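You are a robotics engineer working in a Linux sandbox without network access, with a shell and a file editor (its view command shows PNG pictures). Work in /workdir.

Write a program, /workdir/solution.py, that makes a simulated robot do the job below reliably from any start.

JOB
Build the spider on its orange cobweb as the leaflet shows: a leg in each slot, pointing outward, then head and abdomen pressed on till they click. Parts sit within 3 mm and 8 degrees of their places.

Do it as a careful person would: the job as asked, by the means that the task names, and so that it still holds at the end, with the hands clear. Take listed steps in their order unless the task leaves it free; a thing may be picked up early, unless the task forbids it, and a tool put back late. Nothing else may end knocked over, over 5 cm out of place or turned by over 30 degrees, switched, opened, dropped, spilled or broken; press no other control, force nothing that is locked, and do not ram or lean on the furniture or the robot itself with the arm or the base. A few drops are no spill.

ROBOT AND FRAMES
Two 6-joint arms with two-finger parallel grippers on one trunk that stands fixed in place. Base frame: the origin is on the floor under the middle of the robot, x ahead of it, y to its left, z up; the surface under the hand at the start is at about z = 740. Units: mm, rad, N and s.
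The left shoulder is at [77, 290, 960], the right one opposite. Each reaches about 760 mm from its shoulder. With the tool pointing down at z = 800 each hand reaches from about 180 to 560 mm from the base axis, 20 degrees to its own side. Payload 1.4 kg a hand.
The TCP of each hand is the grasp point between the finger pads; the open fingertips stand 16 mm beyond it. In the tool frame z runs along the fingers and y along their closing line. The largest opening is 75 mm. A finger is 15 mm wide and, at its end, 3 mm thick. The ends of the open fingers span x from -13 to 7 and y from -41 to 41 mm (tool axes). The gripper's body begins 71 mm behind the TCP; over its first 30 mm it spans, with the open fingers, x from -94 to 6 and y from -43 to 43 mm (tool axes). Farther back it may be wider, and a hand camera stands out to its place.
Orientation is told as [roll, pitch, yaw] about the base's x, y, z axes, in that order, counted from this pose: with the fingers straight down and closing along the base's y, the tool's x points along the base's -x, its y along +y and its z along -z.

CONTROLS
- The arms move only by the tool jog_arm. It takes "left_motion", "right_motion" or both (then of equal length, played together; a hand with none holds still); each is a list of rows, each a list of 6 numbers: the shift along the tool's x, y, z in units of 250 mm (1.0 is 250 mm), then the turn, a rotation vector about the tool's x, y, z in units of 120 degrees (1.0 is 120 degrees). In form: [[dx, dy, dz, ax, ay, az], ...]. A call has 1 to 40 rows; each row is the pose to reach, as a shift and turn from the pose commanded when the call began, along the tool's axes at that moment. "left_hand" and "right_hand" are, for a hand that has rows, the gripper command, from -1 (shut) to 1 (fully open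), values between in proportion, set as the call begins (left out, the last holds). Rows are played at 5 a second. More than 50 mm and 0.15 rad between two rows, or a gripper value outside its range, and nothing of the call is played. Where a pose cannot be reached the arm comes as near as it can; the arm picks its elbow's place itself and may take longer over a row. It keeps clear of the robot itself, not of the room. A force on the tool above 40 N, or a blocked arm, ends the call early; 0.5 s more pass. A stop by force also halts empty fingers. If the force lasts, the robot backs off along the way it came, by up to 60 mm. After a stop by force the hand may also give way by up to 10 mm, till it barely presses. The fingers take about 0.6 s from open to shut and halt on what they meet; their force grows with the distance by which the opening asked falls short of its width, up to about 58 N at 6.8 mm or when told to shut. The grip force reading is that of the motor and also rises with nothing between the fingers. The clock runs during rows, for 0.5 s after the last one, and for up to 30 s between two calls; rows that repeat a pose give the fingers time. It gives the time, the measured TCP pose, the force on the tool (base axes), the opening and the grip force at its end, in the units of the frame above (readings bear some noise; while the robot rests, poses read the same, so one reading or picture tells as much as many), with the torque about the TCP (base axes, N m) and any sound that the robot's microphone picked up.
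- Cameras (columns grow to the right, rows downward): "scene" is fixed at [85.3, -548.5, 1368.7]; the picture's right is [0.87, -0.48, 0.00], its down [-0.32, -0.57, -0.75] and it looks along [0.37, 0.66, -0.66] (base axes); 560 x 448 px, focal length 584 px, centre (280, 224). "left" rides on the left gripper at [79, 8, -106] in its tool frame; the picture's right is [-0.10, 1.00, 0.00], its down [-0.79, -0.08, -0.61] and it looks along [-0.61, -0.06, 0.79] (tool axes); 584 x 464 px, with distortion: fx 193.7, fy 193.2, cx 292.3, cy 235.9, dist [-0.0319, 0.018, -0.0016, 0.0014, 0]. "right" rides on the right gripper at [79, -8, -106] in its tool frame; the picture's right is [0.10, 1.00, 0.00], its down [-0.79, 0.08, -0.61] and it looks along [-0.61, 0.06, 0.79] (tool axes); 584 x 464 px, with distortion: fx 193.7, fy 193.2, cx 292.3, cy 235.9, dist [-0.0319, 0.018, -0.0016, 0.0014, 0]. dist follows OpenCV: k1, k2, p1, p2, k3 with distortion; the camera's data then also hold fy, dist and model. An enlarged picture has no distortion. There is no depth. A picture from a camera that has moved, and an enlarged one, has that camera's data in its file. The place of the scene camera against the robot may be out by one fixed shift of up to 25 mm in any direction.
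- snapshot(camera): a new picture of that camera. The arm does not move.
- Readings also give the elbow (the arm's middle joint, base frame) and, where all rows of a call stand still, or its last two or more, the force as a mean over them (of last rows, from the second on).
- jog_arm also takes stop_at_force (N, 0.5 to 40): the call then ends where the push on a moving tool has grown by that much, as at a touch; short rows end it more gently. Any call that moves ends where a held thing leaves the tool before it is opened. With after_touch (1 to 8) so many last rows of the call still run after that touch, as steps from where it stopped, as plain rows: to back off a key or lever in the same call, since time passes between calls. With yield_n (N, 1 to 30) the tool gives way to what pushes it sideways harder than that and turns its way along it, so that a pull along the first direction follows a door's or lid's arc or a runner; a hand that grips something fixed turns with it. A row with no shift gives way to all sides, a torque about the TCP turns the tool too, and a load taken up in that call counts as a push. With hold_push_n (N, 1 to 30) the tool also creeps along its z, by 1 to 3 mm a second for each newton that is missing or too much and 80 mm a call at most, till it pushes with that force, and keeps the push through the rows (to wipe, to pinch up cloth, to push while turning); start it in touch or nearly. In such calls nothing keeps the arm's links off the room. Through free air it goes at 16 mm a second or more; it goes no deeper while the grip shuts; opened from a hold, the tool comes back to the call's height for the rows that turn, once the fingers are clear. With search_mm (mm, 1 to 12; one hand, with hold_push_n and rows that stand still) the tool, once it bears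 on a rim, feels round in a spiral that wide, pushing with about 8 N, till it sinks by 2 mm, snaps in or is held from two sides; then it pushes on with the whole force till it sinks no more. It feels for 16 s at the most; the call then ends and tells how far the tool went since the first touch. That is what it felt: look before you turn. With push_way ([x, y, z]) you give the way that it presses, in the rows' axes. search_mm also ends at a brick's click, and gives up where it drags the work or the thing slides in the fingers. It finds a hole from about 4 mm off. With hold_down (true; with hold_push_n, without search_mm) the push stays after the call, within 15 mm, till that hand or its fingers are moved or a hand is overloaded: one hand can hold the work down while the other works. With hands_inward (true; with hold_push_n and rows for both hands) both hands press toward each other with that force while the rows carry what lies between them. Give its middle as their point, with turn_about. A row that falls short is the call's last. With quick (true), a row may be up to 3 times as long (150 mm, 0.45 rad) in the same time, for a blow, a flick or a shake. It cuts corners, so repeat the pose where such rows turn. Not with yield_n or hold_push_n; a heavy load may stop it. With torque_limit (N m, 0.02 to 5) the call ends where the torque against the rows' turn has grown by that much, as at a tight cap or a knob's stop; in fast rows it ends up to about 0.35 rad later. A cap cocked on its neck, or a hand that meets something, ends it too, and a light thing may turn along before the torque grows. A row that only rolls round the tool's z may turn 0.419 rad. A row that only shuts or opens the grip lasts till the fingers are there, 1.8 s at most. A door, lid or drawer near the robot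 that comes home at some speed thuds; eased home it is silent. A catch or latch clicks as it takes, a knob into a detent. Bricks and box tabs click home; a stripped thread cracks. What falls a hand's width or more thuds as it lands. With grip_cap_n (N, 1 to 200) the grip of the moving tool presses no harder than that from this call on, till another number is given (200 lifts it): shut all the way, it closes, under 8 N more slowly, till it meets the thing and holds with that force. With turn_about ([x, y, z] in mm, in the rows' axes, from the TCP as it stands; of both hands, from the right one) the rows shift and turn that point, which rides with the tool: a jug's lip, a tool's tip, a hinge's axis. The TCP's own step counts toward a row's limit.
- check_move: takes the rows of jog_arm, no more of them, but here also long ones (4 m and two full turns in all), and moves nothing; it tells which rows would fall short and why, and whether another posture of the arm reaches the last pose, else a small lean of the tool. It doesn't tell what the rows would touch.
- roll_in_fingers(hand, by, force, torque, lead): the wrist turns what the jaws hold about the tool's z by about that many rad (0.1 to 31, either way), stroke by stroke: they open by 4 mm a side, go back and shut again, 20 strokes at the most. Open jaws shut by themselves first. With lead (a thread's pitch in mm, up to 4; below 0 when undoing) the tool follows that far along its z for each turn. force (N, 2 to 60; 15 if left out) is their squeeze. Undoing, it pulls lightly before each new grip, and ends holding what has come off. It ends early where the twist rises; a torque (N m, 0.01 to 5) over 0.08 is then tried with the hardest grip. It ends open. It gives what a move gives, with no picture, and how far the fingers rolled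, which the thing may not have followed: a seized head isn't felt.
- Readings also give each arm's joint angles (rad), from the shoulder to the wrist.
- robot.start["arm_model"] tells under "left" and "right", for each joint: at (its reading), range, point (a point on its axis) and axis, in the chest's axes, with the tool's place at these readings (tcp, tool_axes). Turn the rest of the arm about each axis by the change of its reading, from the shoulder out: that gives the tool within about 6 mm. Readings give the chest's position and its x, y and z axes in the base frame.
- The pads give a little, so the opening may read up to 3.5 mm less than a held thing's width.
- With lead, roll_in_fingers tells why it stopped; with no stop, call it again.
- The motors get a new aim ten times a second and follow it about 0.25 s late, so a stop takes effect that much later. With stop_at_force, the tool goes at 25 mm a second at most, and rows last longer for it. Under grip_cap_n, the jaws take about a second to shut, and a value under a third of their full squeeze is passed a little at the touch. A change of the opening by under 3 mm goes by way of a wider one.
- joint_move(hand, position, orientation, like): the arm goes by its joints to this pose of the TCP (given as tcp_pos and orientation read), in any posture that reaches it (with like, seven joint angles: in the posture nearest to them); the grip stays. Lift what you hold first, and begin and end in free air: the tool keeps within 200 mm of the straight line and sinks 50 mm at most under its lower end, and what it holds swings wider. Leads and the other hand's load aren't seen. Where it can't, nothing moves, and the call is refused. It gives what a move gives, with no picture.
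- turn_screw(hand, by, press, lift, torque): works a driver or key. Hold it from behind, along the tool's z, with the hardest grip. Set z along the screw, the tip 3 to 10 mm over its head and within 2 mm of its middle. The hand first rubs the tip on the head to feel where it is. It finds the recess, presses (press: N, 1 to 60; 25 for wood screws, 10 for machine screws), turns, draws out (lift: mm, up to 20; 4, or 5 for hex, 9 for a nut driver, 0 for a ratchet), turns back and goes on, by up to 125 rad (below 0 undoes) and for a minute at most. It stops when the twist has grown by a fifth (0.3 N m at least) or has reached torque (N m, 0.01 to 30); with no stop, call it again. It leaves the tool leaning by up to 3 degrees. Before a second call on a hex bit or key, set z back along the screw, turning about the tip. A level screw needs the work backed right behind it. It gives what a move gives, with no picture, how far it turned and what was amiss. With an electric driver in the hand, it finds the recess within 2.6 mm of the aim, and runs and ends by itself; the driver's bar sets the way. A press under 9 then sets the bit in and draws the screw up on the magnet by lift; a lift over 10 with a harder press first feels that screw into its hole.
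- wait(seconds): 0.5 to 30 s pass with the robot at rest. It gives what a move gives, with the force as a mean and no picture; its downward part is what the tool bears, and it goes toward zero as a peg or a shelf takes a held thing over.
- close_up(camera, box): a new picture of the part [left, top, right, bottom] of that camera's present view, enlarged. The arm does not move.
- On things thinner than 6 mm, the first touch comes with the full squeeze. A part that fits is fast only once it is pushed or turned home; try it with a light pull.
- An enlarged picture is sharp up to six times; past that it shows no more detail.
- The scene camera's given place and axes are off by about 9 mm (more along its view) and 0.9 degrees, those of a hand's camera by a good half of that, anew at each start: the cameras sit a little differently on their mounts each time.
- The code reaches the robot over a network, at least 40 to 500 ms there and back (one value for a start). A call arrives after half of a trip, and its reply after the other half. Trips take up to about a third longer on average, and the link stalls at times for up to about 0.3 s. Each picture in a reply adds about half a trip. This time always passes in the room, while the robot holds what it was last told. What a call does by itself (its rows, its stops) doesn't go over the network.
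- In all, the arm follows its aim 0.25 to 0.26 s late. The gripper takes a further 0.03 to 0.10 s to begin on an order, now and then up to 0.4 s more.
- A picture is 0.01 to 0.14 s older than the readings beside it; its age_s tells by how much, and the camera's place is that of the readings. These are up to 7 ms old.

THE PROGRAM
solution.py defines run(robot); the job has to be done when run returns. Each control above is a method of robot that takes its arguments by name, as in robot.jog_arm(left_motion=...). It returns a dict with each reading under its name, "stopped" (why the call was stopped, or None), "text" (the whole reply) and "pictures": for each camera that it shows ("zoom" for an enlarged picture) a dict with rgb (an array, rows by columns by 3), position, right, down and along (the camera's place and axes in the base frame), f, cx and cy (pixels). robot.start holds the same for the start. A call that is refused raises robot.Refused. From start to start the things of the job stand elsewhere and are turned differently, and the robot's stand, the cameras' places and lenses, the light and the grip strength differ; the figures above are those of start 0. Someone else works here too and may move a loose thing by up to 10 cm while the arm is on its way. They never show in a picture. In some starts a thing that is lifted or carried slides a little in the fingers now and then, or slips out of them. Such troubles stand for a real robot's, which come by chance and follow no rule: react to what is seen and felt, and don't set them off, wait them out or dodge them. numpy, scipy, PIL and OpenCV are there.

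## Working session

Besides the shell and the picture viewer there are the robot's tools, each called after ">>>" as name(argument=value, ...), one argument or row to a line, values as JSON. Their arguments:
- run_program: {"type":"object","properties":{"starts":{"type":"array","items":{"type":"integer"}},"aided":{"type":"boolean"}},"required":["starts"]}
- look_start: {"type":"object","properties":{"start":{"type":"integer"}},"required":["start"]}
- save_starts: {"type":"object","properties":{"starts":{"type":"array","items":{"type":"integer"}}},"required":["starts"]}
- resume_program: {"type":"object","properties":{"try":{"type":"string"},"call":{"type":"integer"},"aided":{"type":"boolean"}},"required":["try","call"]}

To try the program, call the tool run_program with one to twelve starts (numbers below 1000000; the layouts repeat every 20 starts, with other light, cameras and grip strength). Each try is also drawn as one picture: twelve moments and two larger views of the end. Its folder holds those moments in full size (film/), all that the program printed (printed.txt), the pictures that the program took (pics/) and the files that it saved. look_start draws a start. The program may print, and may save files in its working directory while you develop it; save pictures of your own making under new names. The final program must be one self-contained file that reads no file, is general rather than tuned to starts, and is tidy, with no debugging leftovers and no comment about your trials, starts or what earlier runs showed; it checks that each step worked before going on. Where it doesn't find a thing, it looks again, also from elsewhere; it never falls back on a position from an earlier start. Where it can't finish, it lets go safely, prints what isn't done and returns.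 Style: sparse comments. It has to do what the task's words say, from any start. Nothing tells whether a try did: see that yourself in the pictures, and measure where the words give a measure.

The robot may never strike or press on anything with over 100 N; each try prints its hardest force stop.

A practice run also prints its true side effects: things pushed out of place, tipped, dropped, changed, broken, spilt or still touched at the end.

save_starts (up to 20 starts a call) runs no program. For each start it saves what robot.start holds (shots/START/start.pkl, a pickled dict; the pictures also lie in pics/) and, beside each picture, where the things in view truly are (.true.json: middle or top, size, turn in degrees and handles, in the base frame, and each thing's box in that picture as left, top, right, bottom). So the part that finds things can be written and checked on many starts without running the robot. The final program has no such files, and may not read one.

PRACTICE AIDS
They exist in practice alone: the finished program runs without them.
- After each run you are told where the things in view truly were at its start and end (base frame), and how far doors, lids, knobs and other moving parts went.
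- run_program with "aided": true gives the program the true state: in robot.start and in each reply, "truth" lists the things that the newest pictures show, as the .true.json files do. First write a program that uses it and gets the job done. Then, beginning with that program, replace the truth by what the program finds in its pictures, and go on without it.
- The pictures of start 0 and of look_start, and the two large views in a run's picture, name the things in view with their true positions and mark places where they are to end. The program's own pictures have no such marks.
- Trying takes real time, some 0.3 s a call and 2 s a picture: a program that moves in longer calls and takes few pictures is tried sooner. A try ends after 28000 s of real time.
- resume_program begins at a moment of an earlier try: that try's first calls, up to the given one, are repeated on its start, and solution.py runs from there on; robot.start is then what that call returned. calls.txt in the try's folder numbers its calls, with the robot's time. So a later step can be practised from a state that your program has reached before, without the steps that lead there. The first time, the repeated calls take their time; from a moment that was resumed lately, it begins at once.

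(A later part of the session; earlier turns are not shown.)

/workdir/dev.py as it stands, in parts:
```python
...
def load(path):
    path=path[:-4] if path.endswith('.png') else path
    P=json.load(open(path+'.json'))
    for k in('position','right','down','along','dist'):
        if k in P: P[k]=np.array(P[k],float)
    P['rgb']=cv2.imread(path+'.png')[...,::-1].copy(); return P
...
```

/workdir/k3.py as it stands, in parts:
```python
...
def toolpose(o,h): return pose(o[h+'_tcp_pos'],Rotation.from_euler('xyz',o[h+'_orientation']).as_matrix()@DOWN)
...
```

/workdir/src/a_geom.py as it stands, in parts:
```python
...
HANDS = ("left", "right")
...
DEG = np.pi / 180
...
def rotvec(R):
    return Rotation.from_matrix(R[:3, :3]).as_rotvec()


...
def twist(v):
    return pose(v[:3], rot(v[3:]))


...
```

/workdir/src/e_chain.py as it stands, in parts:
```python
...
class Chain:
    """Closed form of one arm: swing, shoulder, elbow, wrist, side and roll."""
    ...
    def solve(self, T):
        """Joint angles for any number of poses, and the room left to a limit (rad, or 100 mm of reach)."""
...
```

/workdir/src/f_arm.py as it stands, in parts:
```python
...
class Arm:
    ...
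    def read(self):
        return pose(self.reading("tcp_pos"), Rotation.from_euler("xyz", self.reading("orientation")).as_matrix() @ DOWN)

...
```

View /workdir/pics/a.png

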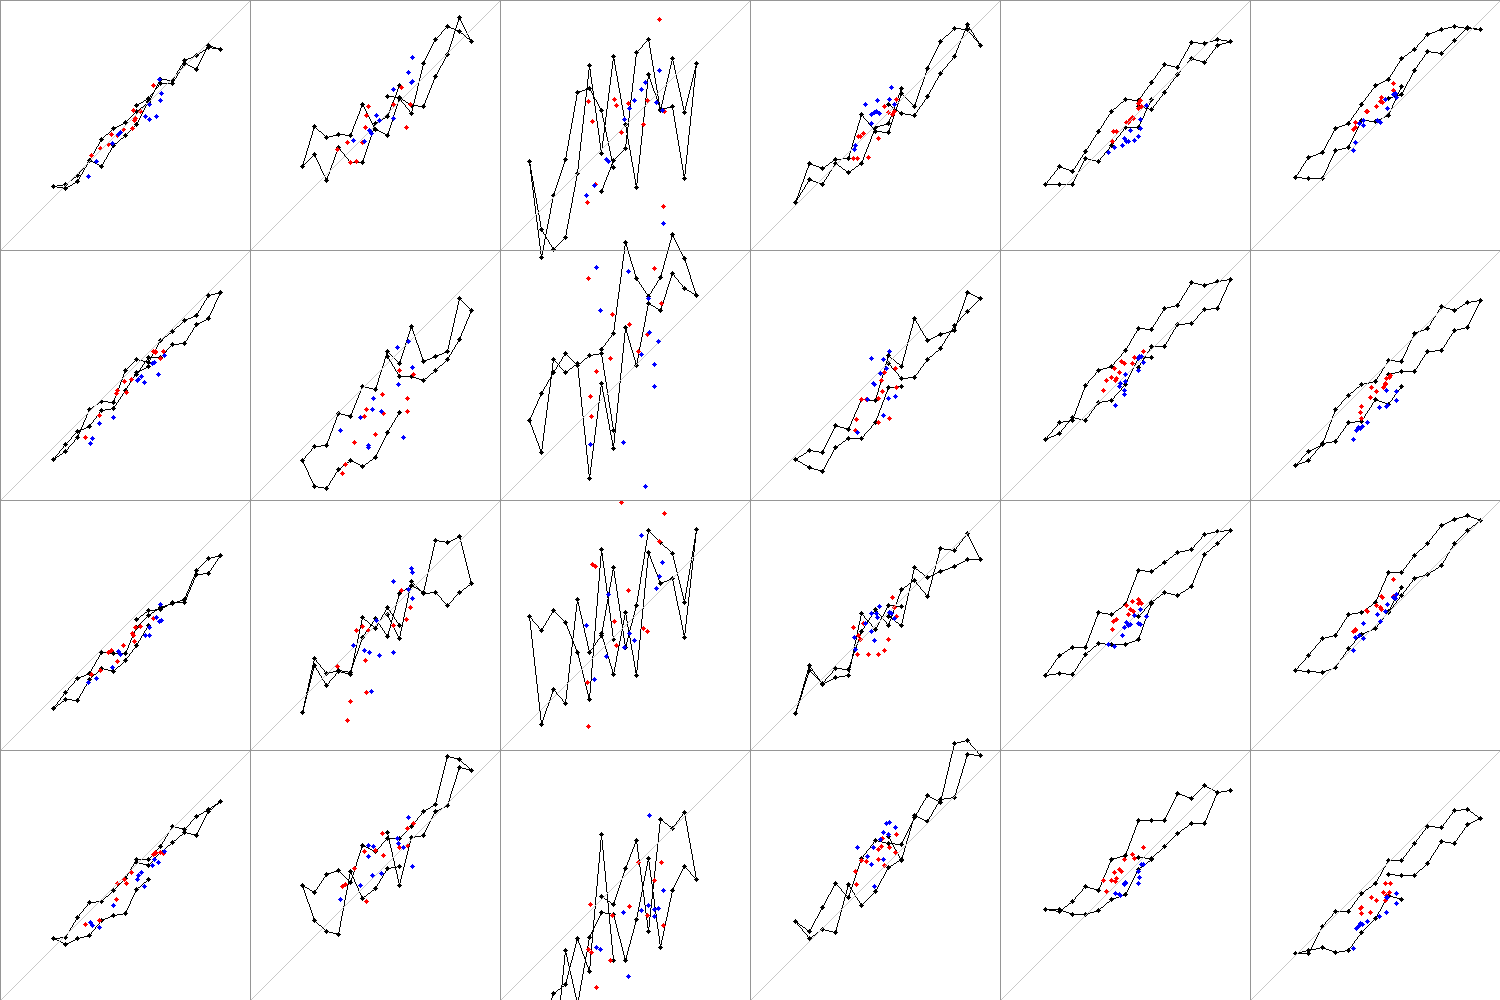

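```bash
cd /workdir; cat p1.py; cat dev.py; cat k3.py k4.py; ls shots/0 shots/0/pics; cat runs/010_start0/printed.txt | tail -5
```

```text
import pickle,numpy as np,glob,sys,cv2
np.set_printoptions(precision=3,suppress=True,linewidth=160)
im=np.full((4*250,6*250,3),255,np.uint8);r=0
for d in sorted(glob.glob('runs/010_*')):
    O=pickle.load(open(d+'/out.pkl','rb'))
    for h in('left','right'):
        for tag,col in(('step',(0,0,0)),('dither',(0,0,255)),('onside',(255,0,0))):
            c=np.degrees([o[2] for o in O if o[:2]==(h,tag)]);a=np.degrees([o[3] for o in O if o[:2]==(h,tag)])
            for j in range(6):
                k=100 if j<3 else 55
                P=np.c_[125+250*j+k*c[:,j],125+250*r-k*a[:,j]].astype(np.int32)
                cv2.line(im,(250*j,250*r+250),(250*j+250,250*r),(200,200,200));cv2.rectangle(im,(250*j,250*r),(250*j+250,250*r+250),(150,150,150))
                if tag=='step': cv2.polylines(im,[P],False,col)
                for p in P: cv2.circle(im,tuple(int(x) for x in p),2,col,-1)
            if tag!='step': print(d,h,tag,(a-c).mean(0).round(2),(a-c).std(0).round(3))
        r+=1
cv2.imwrite('pics/a.png',im)
import json,cv2,numpy as np
np.set_printoptions(precision=2,suppress=True,linewidth=160)
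def load(path):
    path=path[:-4] if path.endswith('.png') else path
    P=json.load(open(path+'.json'))
    for k in('position','right','down','along','dist'):
        if k in P: P[k]=np.array(P[k],float)
    P['rgb']=cv2.imread(path+'.png')[...,::-1].copy(); return P
def KM(P): return np.array([[P['f'],0,P['cx']],[0,P.get('fy',P['f']),P['cy']],[0,0,1]])
def lib(*names):
    import glob
    src=''.join(open(f).read() for f in sorted(glob.glob('/workdir/src/[a-w]_*.py')) if not names or f.split('/')[-1][0] in names)
    return compile(src,'lib','exec')
def campose(P):
    T=np.eye(4);u,_,v=np.linalg.svd(np.array([P['right'],P['down'],P['along']]).T);T[:3,:3]=u@v;T[:3,3]=P['position'];return T
def draw(view,items,sc=2,name=None):
    im=cv2.resize(np.clip(view.rgb,0,255).astype(np.uint8),None,fx=sc,fy=sc,interpolation=cv2.INTER_CUBIC)[...,::-1].copy()
    for k,(model,T) in enumerate(items):
        col=[(0,255,0),(255,255,0),(0,255,255),(255,0,255)][k%4]
        for g in model(np.linalg.inv(T)[:3,3]):
            for p in (view.project(g[0]@T[:3,:3].T+T[:3,3])+0.5)*sc-0.5:
                if abs(p).max()<5000: cv2.circle(im,tuple(int(round(a*16)) for a in p),12,col,-1,cv2.LINE_AA,4)
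    if name: cv2.imwrite(name,im)
    return im
def grid(ims,n,name):
    H=max(i.shape[0] for i in ims);W=max(i.shape[1] for i in ims)
    o=[cv2.copyMakeBorder(i,0,H-i.shape[0],0,W-i.shape[1],0) for i in ims]
    while len(o)%n:o.append(0*o[0])
    cv2.imwrite(name,np.vstack([np.hstack(o[i:i+n]) for i in range(0,len(o),n)]))
def bundle(G,views,Ts,mk,p0,sp,reaches=(8,6,4,3,3),fix=None):
    """joint fit of shape params p and one pose per view; mk(p) gives a model with a fixed set of marks per eye"""
    p=np.array(p0,float);Ts=list(Ts);n=len(p);sp=np.broadcast_to(sp,n)
    for reach in reaches:
        rows=[];models=[mk(p+0.01*e) for e in np.eye(n)];m0=mk(p)
        for k,(v,T) in enumerate(zip(views,Ts)):
            eye=np.linalg.inv(T)[:3,3]
            X0=np.vstack([g[0] for g in m0(eye)])
            X,uv,nn,R=G['responses'](v,T,m0,reach);d,w=G['peaks'](R,reach)
            from scipy.spatial import cKDTree
            idx=cKDTree(X0).query(X)[1]
            J=np.zeros((len(X),n+6*len(Ts)))
            for j,m in enumerate(models):
                X1=np.vstack([g[0] for g in m(eye)])
                X1=X1[idx] if len(X1)==len(X0) else X1[cKDTree(X1).query(X)[1]]
                J[:,j]=((v.project(G['apply'](T,X1))-uv)*nn).sum(1)/0.01
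            J[:,n+6*k:n+6*k+6]=G['slopes'](v,T,X,nn);rows.append((J,d,w))
        J,d,w0=[np.concatenate(a) for a in zip(*rows)];x=np.zeros(J.shape[1])
        W=np.r_[1/sp**2,np.tile(1/np.array([20,20,20,.1,.1,.1])**2 if fix is None else 1/fix**2,len(Ts))];off=np.r_[p-p0,np.zeros(6*len(Ts))]
        for sc in np.geomspace(reach,0.8,8):
            w=w0/(1+((d-J@x)/sc)**2)**2
            H=J.T@(J*w[:,None])+np.diag(W);x=np.linalg.solve(H,J.T@(w*d)-W*off)
        p+=x[:n];Ts=[T@G['twist'](x[n+6*k:n+6*k+6]) for k,T in enumerate(Ts)]
        r=d-J@x;print(reach,'inl',(w0*(abs(r)<1)).sum().round(),'of',len(d),'rms',np.sqrt((w*r*r).sum()/w.sum()).round(3))
    return p,Ts,np.sqrt(np.diag(np.linalg.inv(H)))[:n]
def bundle2(G,groups,p0,sp,sig,reaches=(8,6,4,3,3),quiet=False):
    """groups: [prior,T,[(view,mk)]]; one pose per group, mk(p)->model"""
    from scipy.spatial import cKDTree
    p=np.array(p0,float);n=len(p);sp=np.broadcast_to(sp,n);m=len(groups)
    for reach in reaches:
        rows=[]
        for k,(T0,T,vs) in enumerate(groups):
            eye=np.linalg.inv(T)[:3,3]
            for v,mk in vs:
                m0=mk(p);X0=np.vstack([g[0] for g in m0(eye)])
                X,uv,nn,R=G['responses'](v,T,m0,reach);d,w=G['peaks'](R,reach);idx=cKDTree(X0).query(X)[1]
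                J=np.zeros((len(X),n+6*m))
                for j,e in enumerate(np.eye(n)):
                    X1=np.vstack([g[0] for g in mk(p+0.01*e)(eye)])
                    X1=X1[idx] if len(X1)==len(X0) else X1[cKDTree(X1).query(X)[1]]
                    J[:,j]=np.clip(((v.project(G['apply'](T,X1))-uv)*nn).sum(1)/0.01,-60,60)
                J[:,n+6*k:n+6*k+6]=G['slopes'](v,T,X,nn);rows.append((J,d,w))
        J,d,w0=[np.concatenate(a) for a in zip(*rows)];x=np.zeros(J.shape[1])
        W=np.r_[1/sp**2,np.tile(1/sig**2,m)];off=np.r_[p-p0,np.concatenate([G['untwist'](np.linalg.inv(g[0])@g[1]) for g in groups])]
        for sc in np.geomspace(reach,0.8,8):
            w=w0/(1+((d-J@x)/sc)**2)**2*min(1,(3/reach)**2)
            H=J.T@(J*w[:,None])+np.diag(W);x=np.linalg.solve(H,J.T@(w*d)-W*off)
        p+=x[:n]
        for k,g in enumerate(groups): g[1]=g[1]@G['twist'](x[n+6*k:n+6*k+6])
        r=d-J@x
        if not quiet: print(reach,'inl',(w0*(abs(r)<1)).sum().round(),'of',len(d),'rms',np.sqrt((w*r*r).sum()/w.sum()).round(3))
    return p,np.sqrt(np.diag(np.linalg.inv(H)))[:n]
from dev import *
import pickle
exec(lib('a','b','c','d','e'))
def toolpose(o,h): return pose(o[h+'_tcp_pos'],Rotation.from_euler('xyz',o[h+'_orientation']).as_matrix()@DOWN)
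S=pickle.load(open('shots/0/start.pkl','rb'));CH={h:Chain(S['arm_model'][h],S['chest position']) for h in HANDS}
if __name__=='__main__':
  print(vars(CH['left']))
  tr,log=pickle.load(open('runs/007_start0/log.pkl','rb'))
  for h,tag,o,P in log[4:20:2]+log[24:34:2]:
    T=toolpose(o,h);q,r=CH[h].solve(T);print(h,q,np.array(o[h+'_joint angles'])[[0,1,3,4,5,6]],abs(CH[h].tool(q)-T).max().round(3),CH[h].room(T))
exec(open('k3.py').read().split('if __name__')[0])
LE=np.arange(-20,26,5.)
def G(l): return pose((6,0,30),facing(0,l*DEG))@pose((-1,0,-16))
GS=np.array([G(l) for l in LE])
def room(h,W): return np.minimum(CH[h].room(W@GS),CH[h].room(shifted(W,22*EZ)@GS))
def plan(legs,W,m):
    P=np.array([[room(h,L) for h in HANDS] for L in legs]);S=np.array([[room(h,W@flat(0,0,a,PLATE)@pose(25*EX)) for h in HANDS] for a in SLOTS])
    R=np.minimum(P[:,None],S[None]);c=np.where(R>m,np.abs(LE)/10,100).reshape(8,8,-1).min(-1)
    i,j=linear_sum_assignment(c);return c[i,j].sum()
for x0,yl in ((288,204),(338,154),(388,154),(388,254),(438,154),(438,204)):
    legs=[flat(x0+42*k,y,a*DEG) for k in range(4) for y,a in ((yl-30,90),(yl-344+30,-90))]
    yc=yl-172
    print('racks',x0,yl,'best pick room',[round(max(room(h,L).max() for h in HANDS),2) for L in legs])
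    for yaw in (-90,-75,-105,0):
        print('  yaw',yaw,' '.join('%d:'%x+'/'.join('%3.0f'%plan(legs,flat(x,yc+dy,yaw*DEG),.06) for dy in(-25,0,25)) for x in (350,380,410,440,470,500)))
shots/0:
pics
start.pkl

shots/0/pics:
000_left.json
000_left.png
000_left.true.json
000_right.json
000_right.png
000_right.true.json
000_scene.json
000_scene.png
000_scene.true.json
calls 114 pics 0 cpu 1
```

View /workdir/start0/pics/000_scene.png

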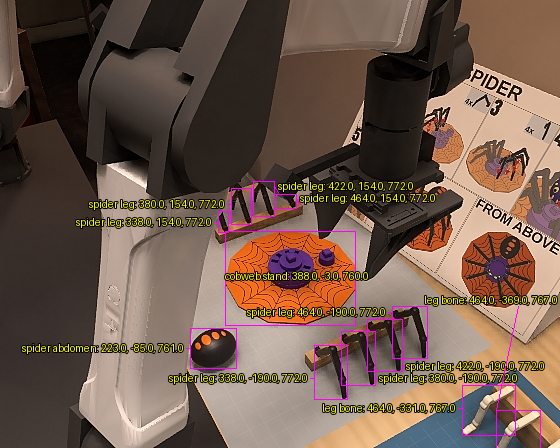

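```bash
cd /workdir; cat > p2.py <<'E'
exec(open('k3.py').read().split('if __name__')[0])
import glob
for d in sorted(glob.glob('runs/010_*')):
    st,log=pickle.load(open(d+'/log.pkl','rb'))
    for h in HANDS:
        ch=Chain(st['arm_model'][h],st['chest position'])
        L=[(a,o) for c,a,o in log if c=='jog_arm' and h+'_motion' in a]
        # last 54 (+1 park) calls
        idx=[i for i,(a,o) in enumerate(L) if len(a[h+'_motion'])==2 and a[h+'_motion'][0]==a[h+'_motion'][1]]
        i0=[i for i in idx if all(j in idx for j in range(i,i+30))][0]
        C=toolpose(L[i0-1][1],h);E=[]
        for k,(a,o) in enumerate(L[i0:i0+54]):
            C=C@twist(np.array(a[h+'_motion'][-1])*np.r_[[250]*3,[120*DEG]*3]);T=toolpose(o,h)
            e=np.r_[T[:3,3]-C[:3,3],rotvec(T[:3,:3]@C[:3,:3].T)/DEG];E.append(e)
            if d.endswith('t0') and h=='left': print(k,e,np.degrees(np.array(o[h+'_joint angles'])[[0,1,3,4,5,6]]),np.degrees(ch.solve(T)[0]),o[h+'_contact_force'])
        E=np.array(E)
        print(d,h,'step',E[:30].std(0),'dither',E[30:42].std(0),'onside',E[42:].std(0))
E
python3 p2.py
```

```text
0 [ 0.71  0.02 -0.06 -0.09  0.07 -0.17] [ 42.8   58.21  48.01  74.43  89.61 -17.7 ] [-42.78  58.18  34.21  88.15   0.37  17.72] [5.1, -4.6, -0.1]
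1 [ 0.12  1.05 -1.83  0.25 -0.03 -0.05] [ 42.69  58.1   48.7   74.2   89.61 -17.82] [-42.71  58.17  34.78  87.99   0.3   17.79] [-1.9, 1.4, -1.4]
2 [ 0.24  1.07 -1.8   0.1  -0.07 -0.21] [ 42.63  57.98  48.82  74.2   89.38 -18.22] [-42.57  58.09  35.    87.96   0.62  18.22] [5.3, -4.0, -0.3]
3 [-0.84  0.6  -1.07  0.07  0.03 -0.44] [ 42.63  58.21  48.47  74.71  89.09 -18.51] [-42.57  58.08  34.97  88.29   0.94  18.57] [6.7, -6.6, 0.5]
4 [ 0.27 -0.06 -0.25 -0.09 -0.09 -0.09] [ 42.4   58.33  48.19  74.83  88.81 -18.51] [-42.37  58.38  34.29  88.71   1.23  18.54] [-4.1, 2.8, -0.8]
5 [ 0.4  -0.83 -0.03  0.08 -0.35 -0.26] [ 42.4   58.5   47.78  75.17  88.81 -18.68] [-42.42  58.6   33.93  89.02   1.17  18.77] [-6.0, 4.5, -0.9]
6 [ 1.02 -0.39  0.08  0.11 -0.22 -0.14] [ 42.23  58.79  47.38  75.69  88.52 -19.02] [-42.19  58.97  33.32  89.61   1.47  19.01] [-8.4, 7.8, -1.2]
7 [-0.66 -0.15 -1.51  0.31 -0.28 -0.03] [ 42.23  58.79  48.01  75.52  88.52 -19.02] [-42.23  58.73  34.27  89.22   1.54  18.97] [3.9, -4.8, 0.8]
8 [ 0.32 -0.39  0.08  0.06 -0.12 -0.14] [ 42.23  58.79  47.38  75.8   88.52 -19.02] [-42.21  58.83  33.59  89.51   1.58  18.99] [-4.7, 3.5, -0.1]
9 [ 0.4  -0.43  0.17 -0.01  0.06 -0.37] [ 42.28  58.79  47.21  75.69  88.52 -19.02] [-42.28  58.88  33.39  89.53   1.5   19.02] [-4.1, 4.9, -1.0]
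10 [ 0.37 -0.46  0.15 -0.21  0.24 -0.48] [ 42.28  58.79  47.1   75.69  88.52 -19.02] [-42.33  58.75  33.51  89.29   1.53  18.98] [3.4, -2.8, 0.7]
11 [-0.24  0.2  -0.97  0.04  0.2  -0.72] [ 42.51  58.5   47.9   75.11  88.92 -18.91] [-42.53  58.51  34.15  88.8    1.08  18.89] [-2.6, 1.9, -0.9]
12 [-1.36  1.37 -2.   -0.08  0.49 -0.55] [ 42.51  58.1   48.82  74.48  88.92 -18.62] [-42.53  58.01  35.23  88.1    1.12  18.61] [1.3, -1.3, -0.9]
13 [-0.38 -0.25 -0.03 -0.17  0.26 -0.73] [ 42.69  58.1   48.19  74.6   89.21 -18.51] [-42.76  58.16  34.35  88.36   0.8   18.44] [-3.2, 4.5, -0.7]
14 [-1.09  0.92 -1.56 -0.02  0.3  -0.57] [ 42.91  57.81  48.99  73.91  89.5  -18.11] [-42.85  57.79  35.32  87.65   0.48  18.06] [-1.1, 1.8, -2.0]
15 [ 0.1  -0.9   0.1  -0.45  0.21 -0.69] [ 42.91  57.98  48.19  74.03  89.5  -17.99] [-42.95  57.85  34.64  87.66   0.49  17.96] [-5.7, 5.6, -0.7]
16 [ 0.49 -0.82  0.46 -0.34  0.35 -0.52] [ 42.97  57.98  47.9   74.08  89.78 -17.59] [-43.01  58.1   34.01  87.97   0.27  17.61] [-5.1, 5.0, -0.4]
17 [-0.52  0.56 -2.19 -0.08  0.45 -0.41] [ 43.2   57.7   48.99  73.28  90.13 -17.19] [-43.13  57.79  35.14  87.16  -0.09  17.26] [-1.2, 1.3, -2.3]
18 [-0.02 -0.25 -1.25 -0.06  0.27 -0.65] [ 43.32  57.7   48.7   73.28  90.53 -17.07] [-43.34  57.8   34.79  87.15  -0.46  17.17] [0.5, -0.7, -0.9]
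19 [-0.12 -0.16 -1.5   0.08  0.24 -0.48] [ 43.49  57.7   48.7   73.11  90.81 -16.67] [-43.49  57.77  34.82  86.98  -0.83  16.73] [5.1, -4.5, 0.3]
20 [ 0.78 -1.87  0.03 -0.34  0.27 -0.61] [ 43.6   57.93  47.78  73.28  90.81 -16.62] [-43.58  57.88  34.1   87.08  -0.74  16.64] [-3.9, 3.5, -0.8]
21 [-0.02  0.22 -2.03 -0.09  0.42 -0.38] [ 43.6   57.52  48.99  72.59  91.1  -16.27] [-43.59  57.48  35.26  86.36  -1.05  16.28] [6.3, -5.5, -0.8]
22 [ 0.18 -0.77 -0.47 -0.04  0.11 -0.26] [ 43.6   57.52  48.59  72.99  91.1  -16.27] [-43.62  57.6   34.77  86.78  -1.07  16.26] [3.6, -2.2, -0.2]
23 [-0.32 -0.16 -0.2   0.08 -0.1  -0.08] [ 43.49  57.41  48.99  72.99  90.99 -16.27] [-43.55  57.34  35.3   86.69  -1.06  16.27] [-5.5, 4.1, -1.2]
24 [ 0.38 -0.55 -0.25 -0.13  0.04 -0.25] [ 43.32  57.7   48.59  73.28  90.58 -16.79] [-43.34  57.67  34.78  87.08  -0.58  16.77] [3.8, -4.4, 1.1]
25 [-1.12 -0.04 -1.49  0.2  -0.05 -0.24] [ 43.37  57.52  49.22  73.22  90.58 -16.79] [-43.39  57.52  35.49  86.91  -0.64  16.83] [5.8, -5.3, -0.6]
26 [-0.11  0.08 -0.54  0.02 -0.17 -0.41] [ 43.2   57.58  48.99  73.4   90.3  -17.3 ] [-43.18  57.52  35.36  87.08  -0.35  17.32] [4.6, -4.9, 0.1]
27 [ 0.4  -1.3   0.7  -0.14 -0.21 -0.17] [ 43.09  57.98  48.01  74.08  90.01 -17.42] [-43.09  57.91  34.4   87.74  -0.02  17.3 ] [-5.0, 5.0, -0.1]
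28 [ 1.41 -1.48  1.04 -0.13 -0.55 -0.05] [ 42.97  57.98  48.01  74.08  90.01 -17.42] [-42.97  57.98  34.28  87.8   -0.02  17.42] [-0.7, -0.3, 1.3]
29 [ 0.72 -0.45  0.47 -0.05 -0.07 -0.22] [ 42.8   58.38  47.5   74.83  89.5  -17.99] [-42.74  58.29  33.97  88.43   0.5   17.93] [-0.4, -1.1, 0.8]
30 [-1.02  0.69 -1.01  0.1   0.17 -0.47] [ 42.91  57.58  48.47  73.51  89.73 -17.99] [-42.92  57.53  34.87  87.17   0.32  17.99] [-2.5, 2.6, -0.7]
31 [-0.04  0.44 -0.91 -0.05  0.17 -0.25] [ 42.8   58.1   48.59  74.31  89.5  -17.19] [-42.83  58.1   34.85  88.02   0.42  17.15] [5.3, -5.0, -0.5]
32 [ 0.73  0.19 -0.29 -0.12  0.09 -0.2 ] [ 42.63  57.52  48.59  73.68  89.5  -17.59] [-42.59  57.65  34.64  87.56   0.47  17.57] [1.7, -2.3, 1.2]
33 [ 0.72 -0.63 -0.3  -0.04 -0.05 -0.41] [ 43.2   58.1   47.61  73.91  89.78 -17.7 ] [-43.17  58.08  33.86  87.57   0.16  17.73] [3.8, -2.6, 0.3]
34 [ 0.56 -0.54  0.47 -0.05 -0.1  -0.43] [ 42.97  57.81  48.7   74.43  89.78 -17.7 ] [-42.94  57.87  34.77  88.24   0.14  17.74] [-4.5, 3.5, -0.6]
35 [ 0.34 -0.21 -0.16  0.    0.05 -0.42] [ 42.91  57.93  47.9   74.2   90.01 -17.42] [-42.85  57.99  34.04  88.11   0.07  17.49] [-4.1, 3.0, -0.5]
36 [-0.21  0.31 -0.4  -0.07 -0.09 -0.42] [ 42.97  57.98  49.1   73.68  89.9  -17.48] [-43.02  57.87  35.69  87.18   0.07  17.48] [-2.4, 2.7, -0.9]
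37 [-0.59  0.09 -0.78  0.14  0.02 -0.44] [ 42.97  57.7   48.59  74.2   90.18 -17.7 ] [-43.01  57.73  34.83  87.96  -0.28  17.66] [4.1, -3.7, 0.2]
38 [-0.04  0.59 -0.84  0.09  0.15 -0.36] [ 43.32  58.33  48.7   73.91  89.61 -17.3 ] [-43.29  58.27  34.89  87.62   0.36  17.27] [3.8, -3.5, 0.2]
39 [ 0.2   0.06 -0.68 -0.04  0.11 -0.28] [ 43.09  57.7   48.3   74.2   90.01 -17.19] [-43.08  57.72  34.56  88.    -0.08  17.2 ] [3.9, -3.7, 0.8]
40 [-0.1  -0.14 -0.61 -0.08 -0.03 -0.3 ] [ 43.09  57.7   48.13  73.91  90.13 -17.59] [-43.09  57.53  34.68  87.53  -0.09  17.65] [2.9, -3.1, 0.4]
41 [ 0.13  0.17 -0.46 -0.05 -0.05 -0.28] [ 43.2   58.1   48.59  73.4   89.9  -17.88] [-43.22  58.1   34.9   87.16   0.13  17.86] [-3.4, 3.2, -0.3]
42 [-0.19  0.82 -0.59  0.29  0.01 -0.13] [ 43.09  58.33  48.47  74.08  90.01 -17.7 ] [-43.05  58.32  34.69  87.8   -0.08  17.74] [4.5, -4.2, 0.8]
43 [-1.26  1.26 -0.08  0.51  0.07 -0.19] [ 42.8   57.93  48.7   74.31  90.3  -17.48] [-42.74  57.81  35.06  88.01  -0.28  17.53] [2.0, -3.1, 0.8]
44 [-0.11  0.84  0.28  0.21 -0.05 -0.32] [ 43.09  57.93  48.87  74.31  90.41 -17.82] [-43.08  57.97  34.99  88.15  -0.48  17.71] [-4.6, 3.4, -0.2]
45 [ 0.52  1.08  0.98  0.12  0.07 -0.09] [ 42.51  58.38  47.61  74.83  89.61 -17.82] [-42.53  58.33  33.93  88.45   0.37  17.81] [1.4, -1.1, 1.0]
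46 [-0.59  0.82 -1.64  0.45  0.15 -0.39] [ 43.32  58.61  48.59  74.6   90.18 -17.3 ] [-43.35  58.57  34.86  88.25  -0.22  17.32] [-0.3, -1.0, -0.8]
47 [ 0.2   0.96 -0.56  0.41 -0.05 -0.24] [ 42.8   58.5   48.01  74.31  90.3  -17.82] [-42.77  58.42  34.29  88.02  -0.35  17.79] [2.0, -2.4, 0.4]
48 [-0.46  0.55 -1.74  0.51 -0.13 -0.08] [ 43.49  58.21  48.82  73.51  90.18 -16.79] [-43.5   58.25  34.88  87.34  -0.26  16.78] [5.1, -6.1, -1.1]
49 [-0.95  0.34 -1.35  0.31  0.07 -0.15] [ 42.91  57.98  48.87  73.68  89.78 -17.02] [-42.89  57.99  35.18  87.41   0.12  16.92] [4.8, -5.3, 0.2]
50 [-0.23  0.62  1.15  0.27 -0.02 -0.26] [ 43.09  57.7   48.82  74.31  90.41 -17.19] [-43.16  57.84  34.78  88.22  -0.38  17.22] [-3.5, 2.9, -0.7]
51 [-1.2   0.14  1.08  0.47 -0.03 -0.27] [ 42.91  57.7   47.78  74.31  90.3  -17.3 ] [-42.9   57.74  34.03  88.14  -0.27  17.32] [-5.0, 3.6, -0.1]
52 [-0.35 -0.03  1.06  0.38 -0.26 -0.15] [ 42.91  57.81  48.3   74.03  90.13 -17.3 ] [-42.93  57.94  34.27  87.97  -0.18  17.29] [-5.2, 4.9, 0.0]
53 [-0.15  1.22  0.17  0.39 -0.08 -0.37] [ 42.69  57.81  48.47  74.31  90.13 -17.19] [-42.67  57.73  34.8   87.99  -0.04  17.26] [0.0, -0.7, 0.7]
runs/010_start0 left step [0.63 0.74 0.91 0.16 0.25 0.21] dither [0.5  0.39 0.39 0.08 0.1  0.08] onside [0.51 0.39 1.03 0.12 0.11 0.1 ]
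runs/010_start0 right step [0.57 0.66 0.97 0.33 0.18 0.22] dither [0.54 0.58 0.92 0.11 0.13 0.12] onside [0.6  0.71 1.03 0.15 0.11 0.08]
runs/010_start12 left step [0.75 0.66 0.88 0.22 0.33 0.24] dither [0.82 0.67 0.64 0.16 0.12 0.1 ] onside [0.54 0.64 0.93 0.08 0.11 0.1 ]
runs/010_start12 right step [0.73 0.73 1.11 0.41 0.16 0.21] dither [0.62 0.49 0.86 0.12 0.16 0.12] onside [0.48 0.33 0.78 0.14 0.08 0.09]
```

```bash
cd /workdir; cat > p3.py <<'E'
exec(open('k3.py').read().split('if __name__')[0])
import sys
st,log=pickle.load(open(sys.argv[1]+'/log.pkl','rb'))
C={h:toolpose(st,h) for h in HANDS};last=None
for k,(c,a,o) in enumerate(log[:int(sys.argv[2])]):
    if c=='jog_arm':
        h=[h for h in HANDS if h+'_motion' in a][0];last=h
        C[h]=C[h]@twist(np.array(a[h+'_motion'][-1])*np.r_[[250]*3,[120*DEG]*3])
    elif last is None: continue
    h=last;T=toolpose(o,h);e=np.r_[T[:3,3]-C[h][:3,3],rotvec(T[:3,:3]@C[h][:3,:3].T)/DEG]
    print(k,c[:4],h[0],len(a.get(h+'_motion',[])),o['time_s'],T[:3,3].round(0),e.round(1),o[h+'_contact_force'],(o.get('stopped') or '')[:30])
E
python3 p3.py runs/009_start0 62; python3 - <<'E'
import json
for s in range(20):
    T=json.load(open(f'/workdir/shots/{s}/pics/000_scene.true.json'))
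    if s==0: print(str(T)[:600])
E
```

```text
{'time_s': 0.0, 'things': [{'name': 'cobweb stand', 'centre': [388.0, -3.0, 760.0], 'size': [194.0, 194.0, 41.0], 'yaw': -93.0, 'tilt': 0, 'foot_top_z': [740.0, 781.0], 'box': [225, 231, 355, 325]}, {'name': 'spider leg', 'centre': [338.0, 154.0, 772.0], 'size': [70.0, 8.0, 64.0], 'yaw': 90.0, 'tilt': 0, 'foot_top_z': [740.0, 805.0], 'box': [218, 211, 228, 232]}, {'name': 'spider leg', 'centre': [380.0, 154.0, 772.0], 'size': [70.0, 8.0, 64.0], 'yaw': 90.0, 'tilt': 0, 'foot_top_z': [740.0, 805.0], 'box': [231, 188, 251, 224]}, {'name': 'spider leg', 'centre': [422.0, 154.0, 772.0], 'size': [70Traceback (most recent call last):
  File "/workdir/p3.py", line 3, in <module>
    st,log=pickle.load(open(sys.argv[1]+'/log.pkl','rb'))
                       ~~~~^^^^^^^^^^^^^^^^^^^^^^^^^^^^^
FileNotFoundError: [Errno 2] No such file or directory: 'runs/009_start0/log.pkl'
```

```bash
cd /workdir; ls runs/009_start0 runs/010_start0; python3 p3.py runs/010_start0 8;python3 p3.py runs/010_start12 70 | awk 'NR<5||NR>54' ; python3 - <<'E'
import json
for s in range(20):
    D={}
    for c in ('scene','left','right'):
        for t in json.load(open(f'/workdir/shots/{s}/pics/000_{c}.true.json'))['things']:
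            D.setdefault(t['name'],set()).add((t['centre'][0],t['centre'][1],t['yaw']))
    L=sorted(D['spider leg'])
    print(s,'rack x0',L[0][0],'y',sorted({l[1] for l in L}),*[(n[7:],*map(int,list(D[n])[0])) for n in ('cobweb stand','spider head','spider abdomen') if n in D])
E
```

```text
runs/009_start0:
calls.txt
film.png
printed.txt
solution.py

runs/010_start0:
calls.txt
film.png
log.pkl
out.pkl
printed.txt
solution.py
0 jog_ r 15 3.6 [ 250. -391.  960.] [ 0.1 -0.8 -0.1 -0.1  0.  -0.2] [2.4, -1.3, 0.2] 
1 jog_ l 12 6.6 [400.  -1. 881.] [-0.3 -1.   1.4 -0.2 -0.2  0.5] [-5.6, 7.0, -0.8] 
2 jog_ l 4 8.0 [400.   1. 849.] [-0.5 -0.   0.5  0.  -0.   0.3] [3.1, -2.3, 1.1] 
3 jog_ l 2 9.0 [400.   2. 849.] [ 0.2  0.   0.4 -0.1  0.1  0.1] [5.1, -4.6, -0.1] 
4 jog_ l 2 9.9 [399.   4. 847.] [-0.4  1.  -1.3  0.3 -0.   0.3] [-1.9, 1.4, -1.4] 
5 jog_ l 2 10.9 [399.   4. 846.] [-0.2  1.1 -1.3  0.1 -0.1  0.1] [5.3, -4.0, -0.3] 
6 jog_ l 2 12.1 [398.   5. 847.] [-1.3  0.6 -0.6  0.1  0.  -0.1] [6.7, -6.6, 0.5] 
7 jog_ l 2 13.0 [399.   5. 847.] [-0.2 -0.1  0.2 -0.1 -0.1  0.2] [-4.1, 2.8, -0.8] 
0 jog_ r 19 4.6 [ 250. -392.  962.] [ 0.1 -2.4  1.9 -0.5  0.1 -0.3] [-3.1, 0.9, -1.1] 
1 jog_ l 12 8.0 [400.  -0. 879.] [ 0.3 -0.1 -0.7 -0.1 -0.3  0.4] [-5.5, 5.6, -1.8] 
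2 jog_ l 3 9.7 [401.   2. 851.] [ 1.3  1.4 -0.   0.2 -0.   0.6] [1.3, -0.6, 1.5] 
3 jog_ l 2 11.1 [401.   2. 850.] [ 1.5  0.8  0.1  0.2 -0.2  0.5] [-6.3, 5.9, 0.4] 
54 jog_ l 9 114.1 [403.   0. 854.] [ 0.5  0.1  1.   0.2 -0.1  0.2] [-5.8, 4.5, -0.7] 
55 jog_ l 9 116.8 [400.   1. 852.] [-1.1  0.5  1.   0.4 -0.1  0.3] [-5.4, 4.0, 0.2] 
56 jog_ l 9 119.6 [400.   2. 853.] [-0.   0.3  1.9  0.4 -0.2  0.2] [-5.1, 4.0, -0.4] 
57 jog_ l 15 123.6 [250. 389. 955.] [-1.3 -1.8 -0.7  0.2  0.2  0.4] [-2.3, -0.5, -1.1] 
58 jog_ r 20 128.6 [397.   6. 880.] [-1.6  2.9  0.1  0.1 -0.1 -0.3] [4.5, 5.0, 0.5] 
59 jog_ r 4 130.4 [400.  -2. 849.] [-1.3  0.7 -1.  -0.   0.1 -0.3] [6.5, 5.0, -0.7] 
60 jog_ r 2 131.7 [400.  -2. 849.] [-0.4  1.  -0.2 -0.1  0.1 -0.1] [5.5, 6.0, -0.1] 
61 jog_ r 2 133.1 [398.  -4. 848.] [-1.5 -0.8 -0.9  0.   0.3  0. ] [6.5, 6.1, -0.5] 
62 jog_ r 2 134.6 [399.  -3. 850.] [0.3 0.8 1.3 0.3 0.1 0.3] [-6.1, -6.3, -0.2] 
63 jog_ r 2 135.9 [398.  -3. 849.] [0.2 0.5 0.2 0.3 0.1 0.3] [-6.1, -6.1, -0.7] 
64 jog_ r 2 137.2 [398.  -3. 849.] [0.4 1.  0.6 0.4 0.1 0.1] [-5.3, -6.3, -1.0] 
65 jog_ r 2 138.6 [398.  -3. 849.] [1.6 1.1 0.8 0.7 0.1 0.2] [-4.0, -3.8, 0.1] 
66 jog_ r 2 139.9 [397.  -4. 849.] [1.1 0.7 1.1 0.2 0.1 0.2] [-5.5, -5.8, -1.2] 
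67 jog_ r 2 141.3 [396.  -4. 849.] [0.8 0.9 0.7 0.4 0.2 0.3] [-1.0, -2.0, -0.2] 
68 jog_ r 2 142.7 [396.  -4. 849.] [0.2 0.4 1.1 0.1 0.3 0. ] [-0.8, -0.6, -0.1] 
69 jog_ r 2 144.0 [397.  -4. 850.] [ 0.6 -0.   1.1 -0.3  0.1 -0.2] [3.7, 3.6, 0.5] 
0 rack x0 338.0 y [-190.0, 154.0] ('stand', 388, -3, -93) ('head', 263, 145, 0) ('abdomen', 223, -85, 91)
1 rack x0 388.0 y [-190.0, 154.0] ('stand', 449, -23, -85) ('head', 603, 5, 117) ('abdomen', 282, -8, 138)
2 rack x0 338.0 y [-190.0, 154.0] ('stand', 380, -22, -92) ('head', 217, -222, 11) ('abdomen', 552, -10, 122)
3 rack x0 388.0 y [-190.0, 154.0] ('stand', 519, -20, 89) ('head', 306, 127, -130) ('abdomen', 312, -52, -46)
4 rack x0 438.0 y [-190.0, 154.0] ('stand', 519, -22, -86) ('head', 373, 24, -95) ('abdomen', 352, -88, -47)
5 rack x0 388.0 y [-90.0, 254.0] ('stand', 423, 80, 87) ('head', 293, 250, -29) ('abdomen', 301, -103, -32)
6 rack x0 438.0 y [-190.0, 154.0] ('stand', 502, -20, -87) ('head', 336, -21, -61) ('abdomen', 357, 156, -131)
7 rack x0 438.0 y [-190.0, 154.0] ('stand', 525, -34, 91) ('head', 315, 35, 124) ('abdomen', 329, -79, -38)
8 rack x0 438.0 y [-140.0, 204.0] ('stand', 550, 30, 1) ('head', 329, -214, 174) ('abdomen', 378, 30, 116)
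9 rack x0 438.0 y [-190.0, 154.0] ('stand', 490, -26, -86) ('head', 332, 80, -114) ('abdomen', 320, -13, -134)
10 rack x0 438.0 y [-190.0, 154.0] ('stand', 527, -19, 13) ('head', 350, -29, -42) ('abdomen', 348, -205, 21)
11 rack x0 438.0 y [-140.0, 204.0] ('stand', 490, 49, -92) ('head', 332, 225, 127) ('abdomen', 313, -113, -118)
12 rack x0 288.0 y [-140.0, 204.0] ('stand', 370, 23, -91) ('head', 481, 189, -124) ('abdomen', 498, -206, -17)
13 rack x0 438.0 y [-190.0, 154.0] ('stand', 481, -24, -97) ('head', 316, 47, 72) ('abdomen', 366, -187, -110)
14 rack x0 438.0 y [-140.0, 204.0] ('stand', 501, 50, -89) ('head', 363, 136, -90) ('abdomen', 319, -60, -101)
15 rack x0 438.0 y [-190.0, 154.0] ('stand', 476, -7, -87) ('head', 291, 86, 9) ('abdomen', 318, -40, 169)
16 rack x0 388.0 y [-140.0, 204.0] ('stand', 526, 36, 10) ('head', 342, 85, 58) ('abdomen', 283, -119, 1)
17 rack x0 338.0 y [-190.0, 154.0] ('stand', 388, 0, -90) ('head', 232, 93, -40) ('abdomen', 525, -197, 156)
18 rack x0 338.0 y [-140.0, 204.0] ('stand', 444, 23, -101) ('head', 257, -135, 89) ('abdomen', 276, -4, -135)
19 rack x0 388.0 y [-140.0, 204.0] ('stand', 453, 34, -93) ('head', 259, 57, -28) ('abdomen', 319, -181, -54)
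```

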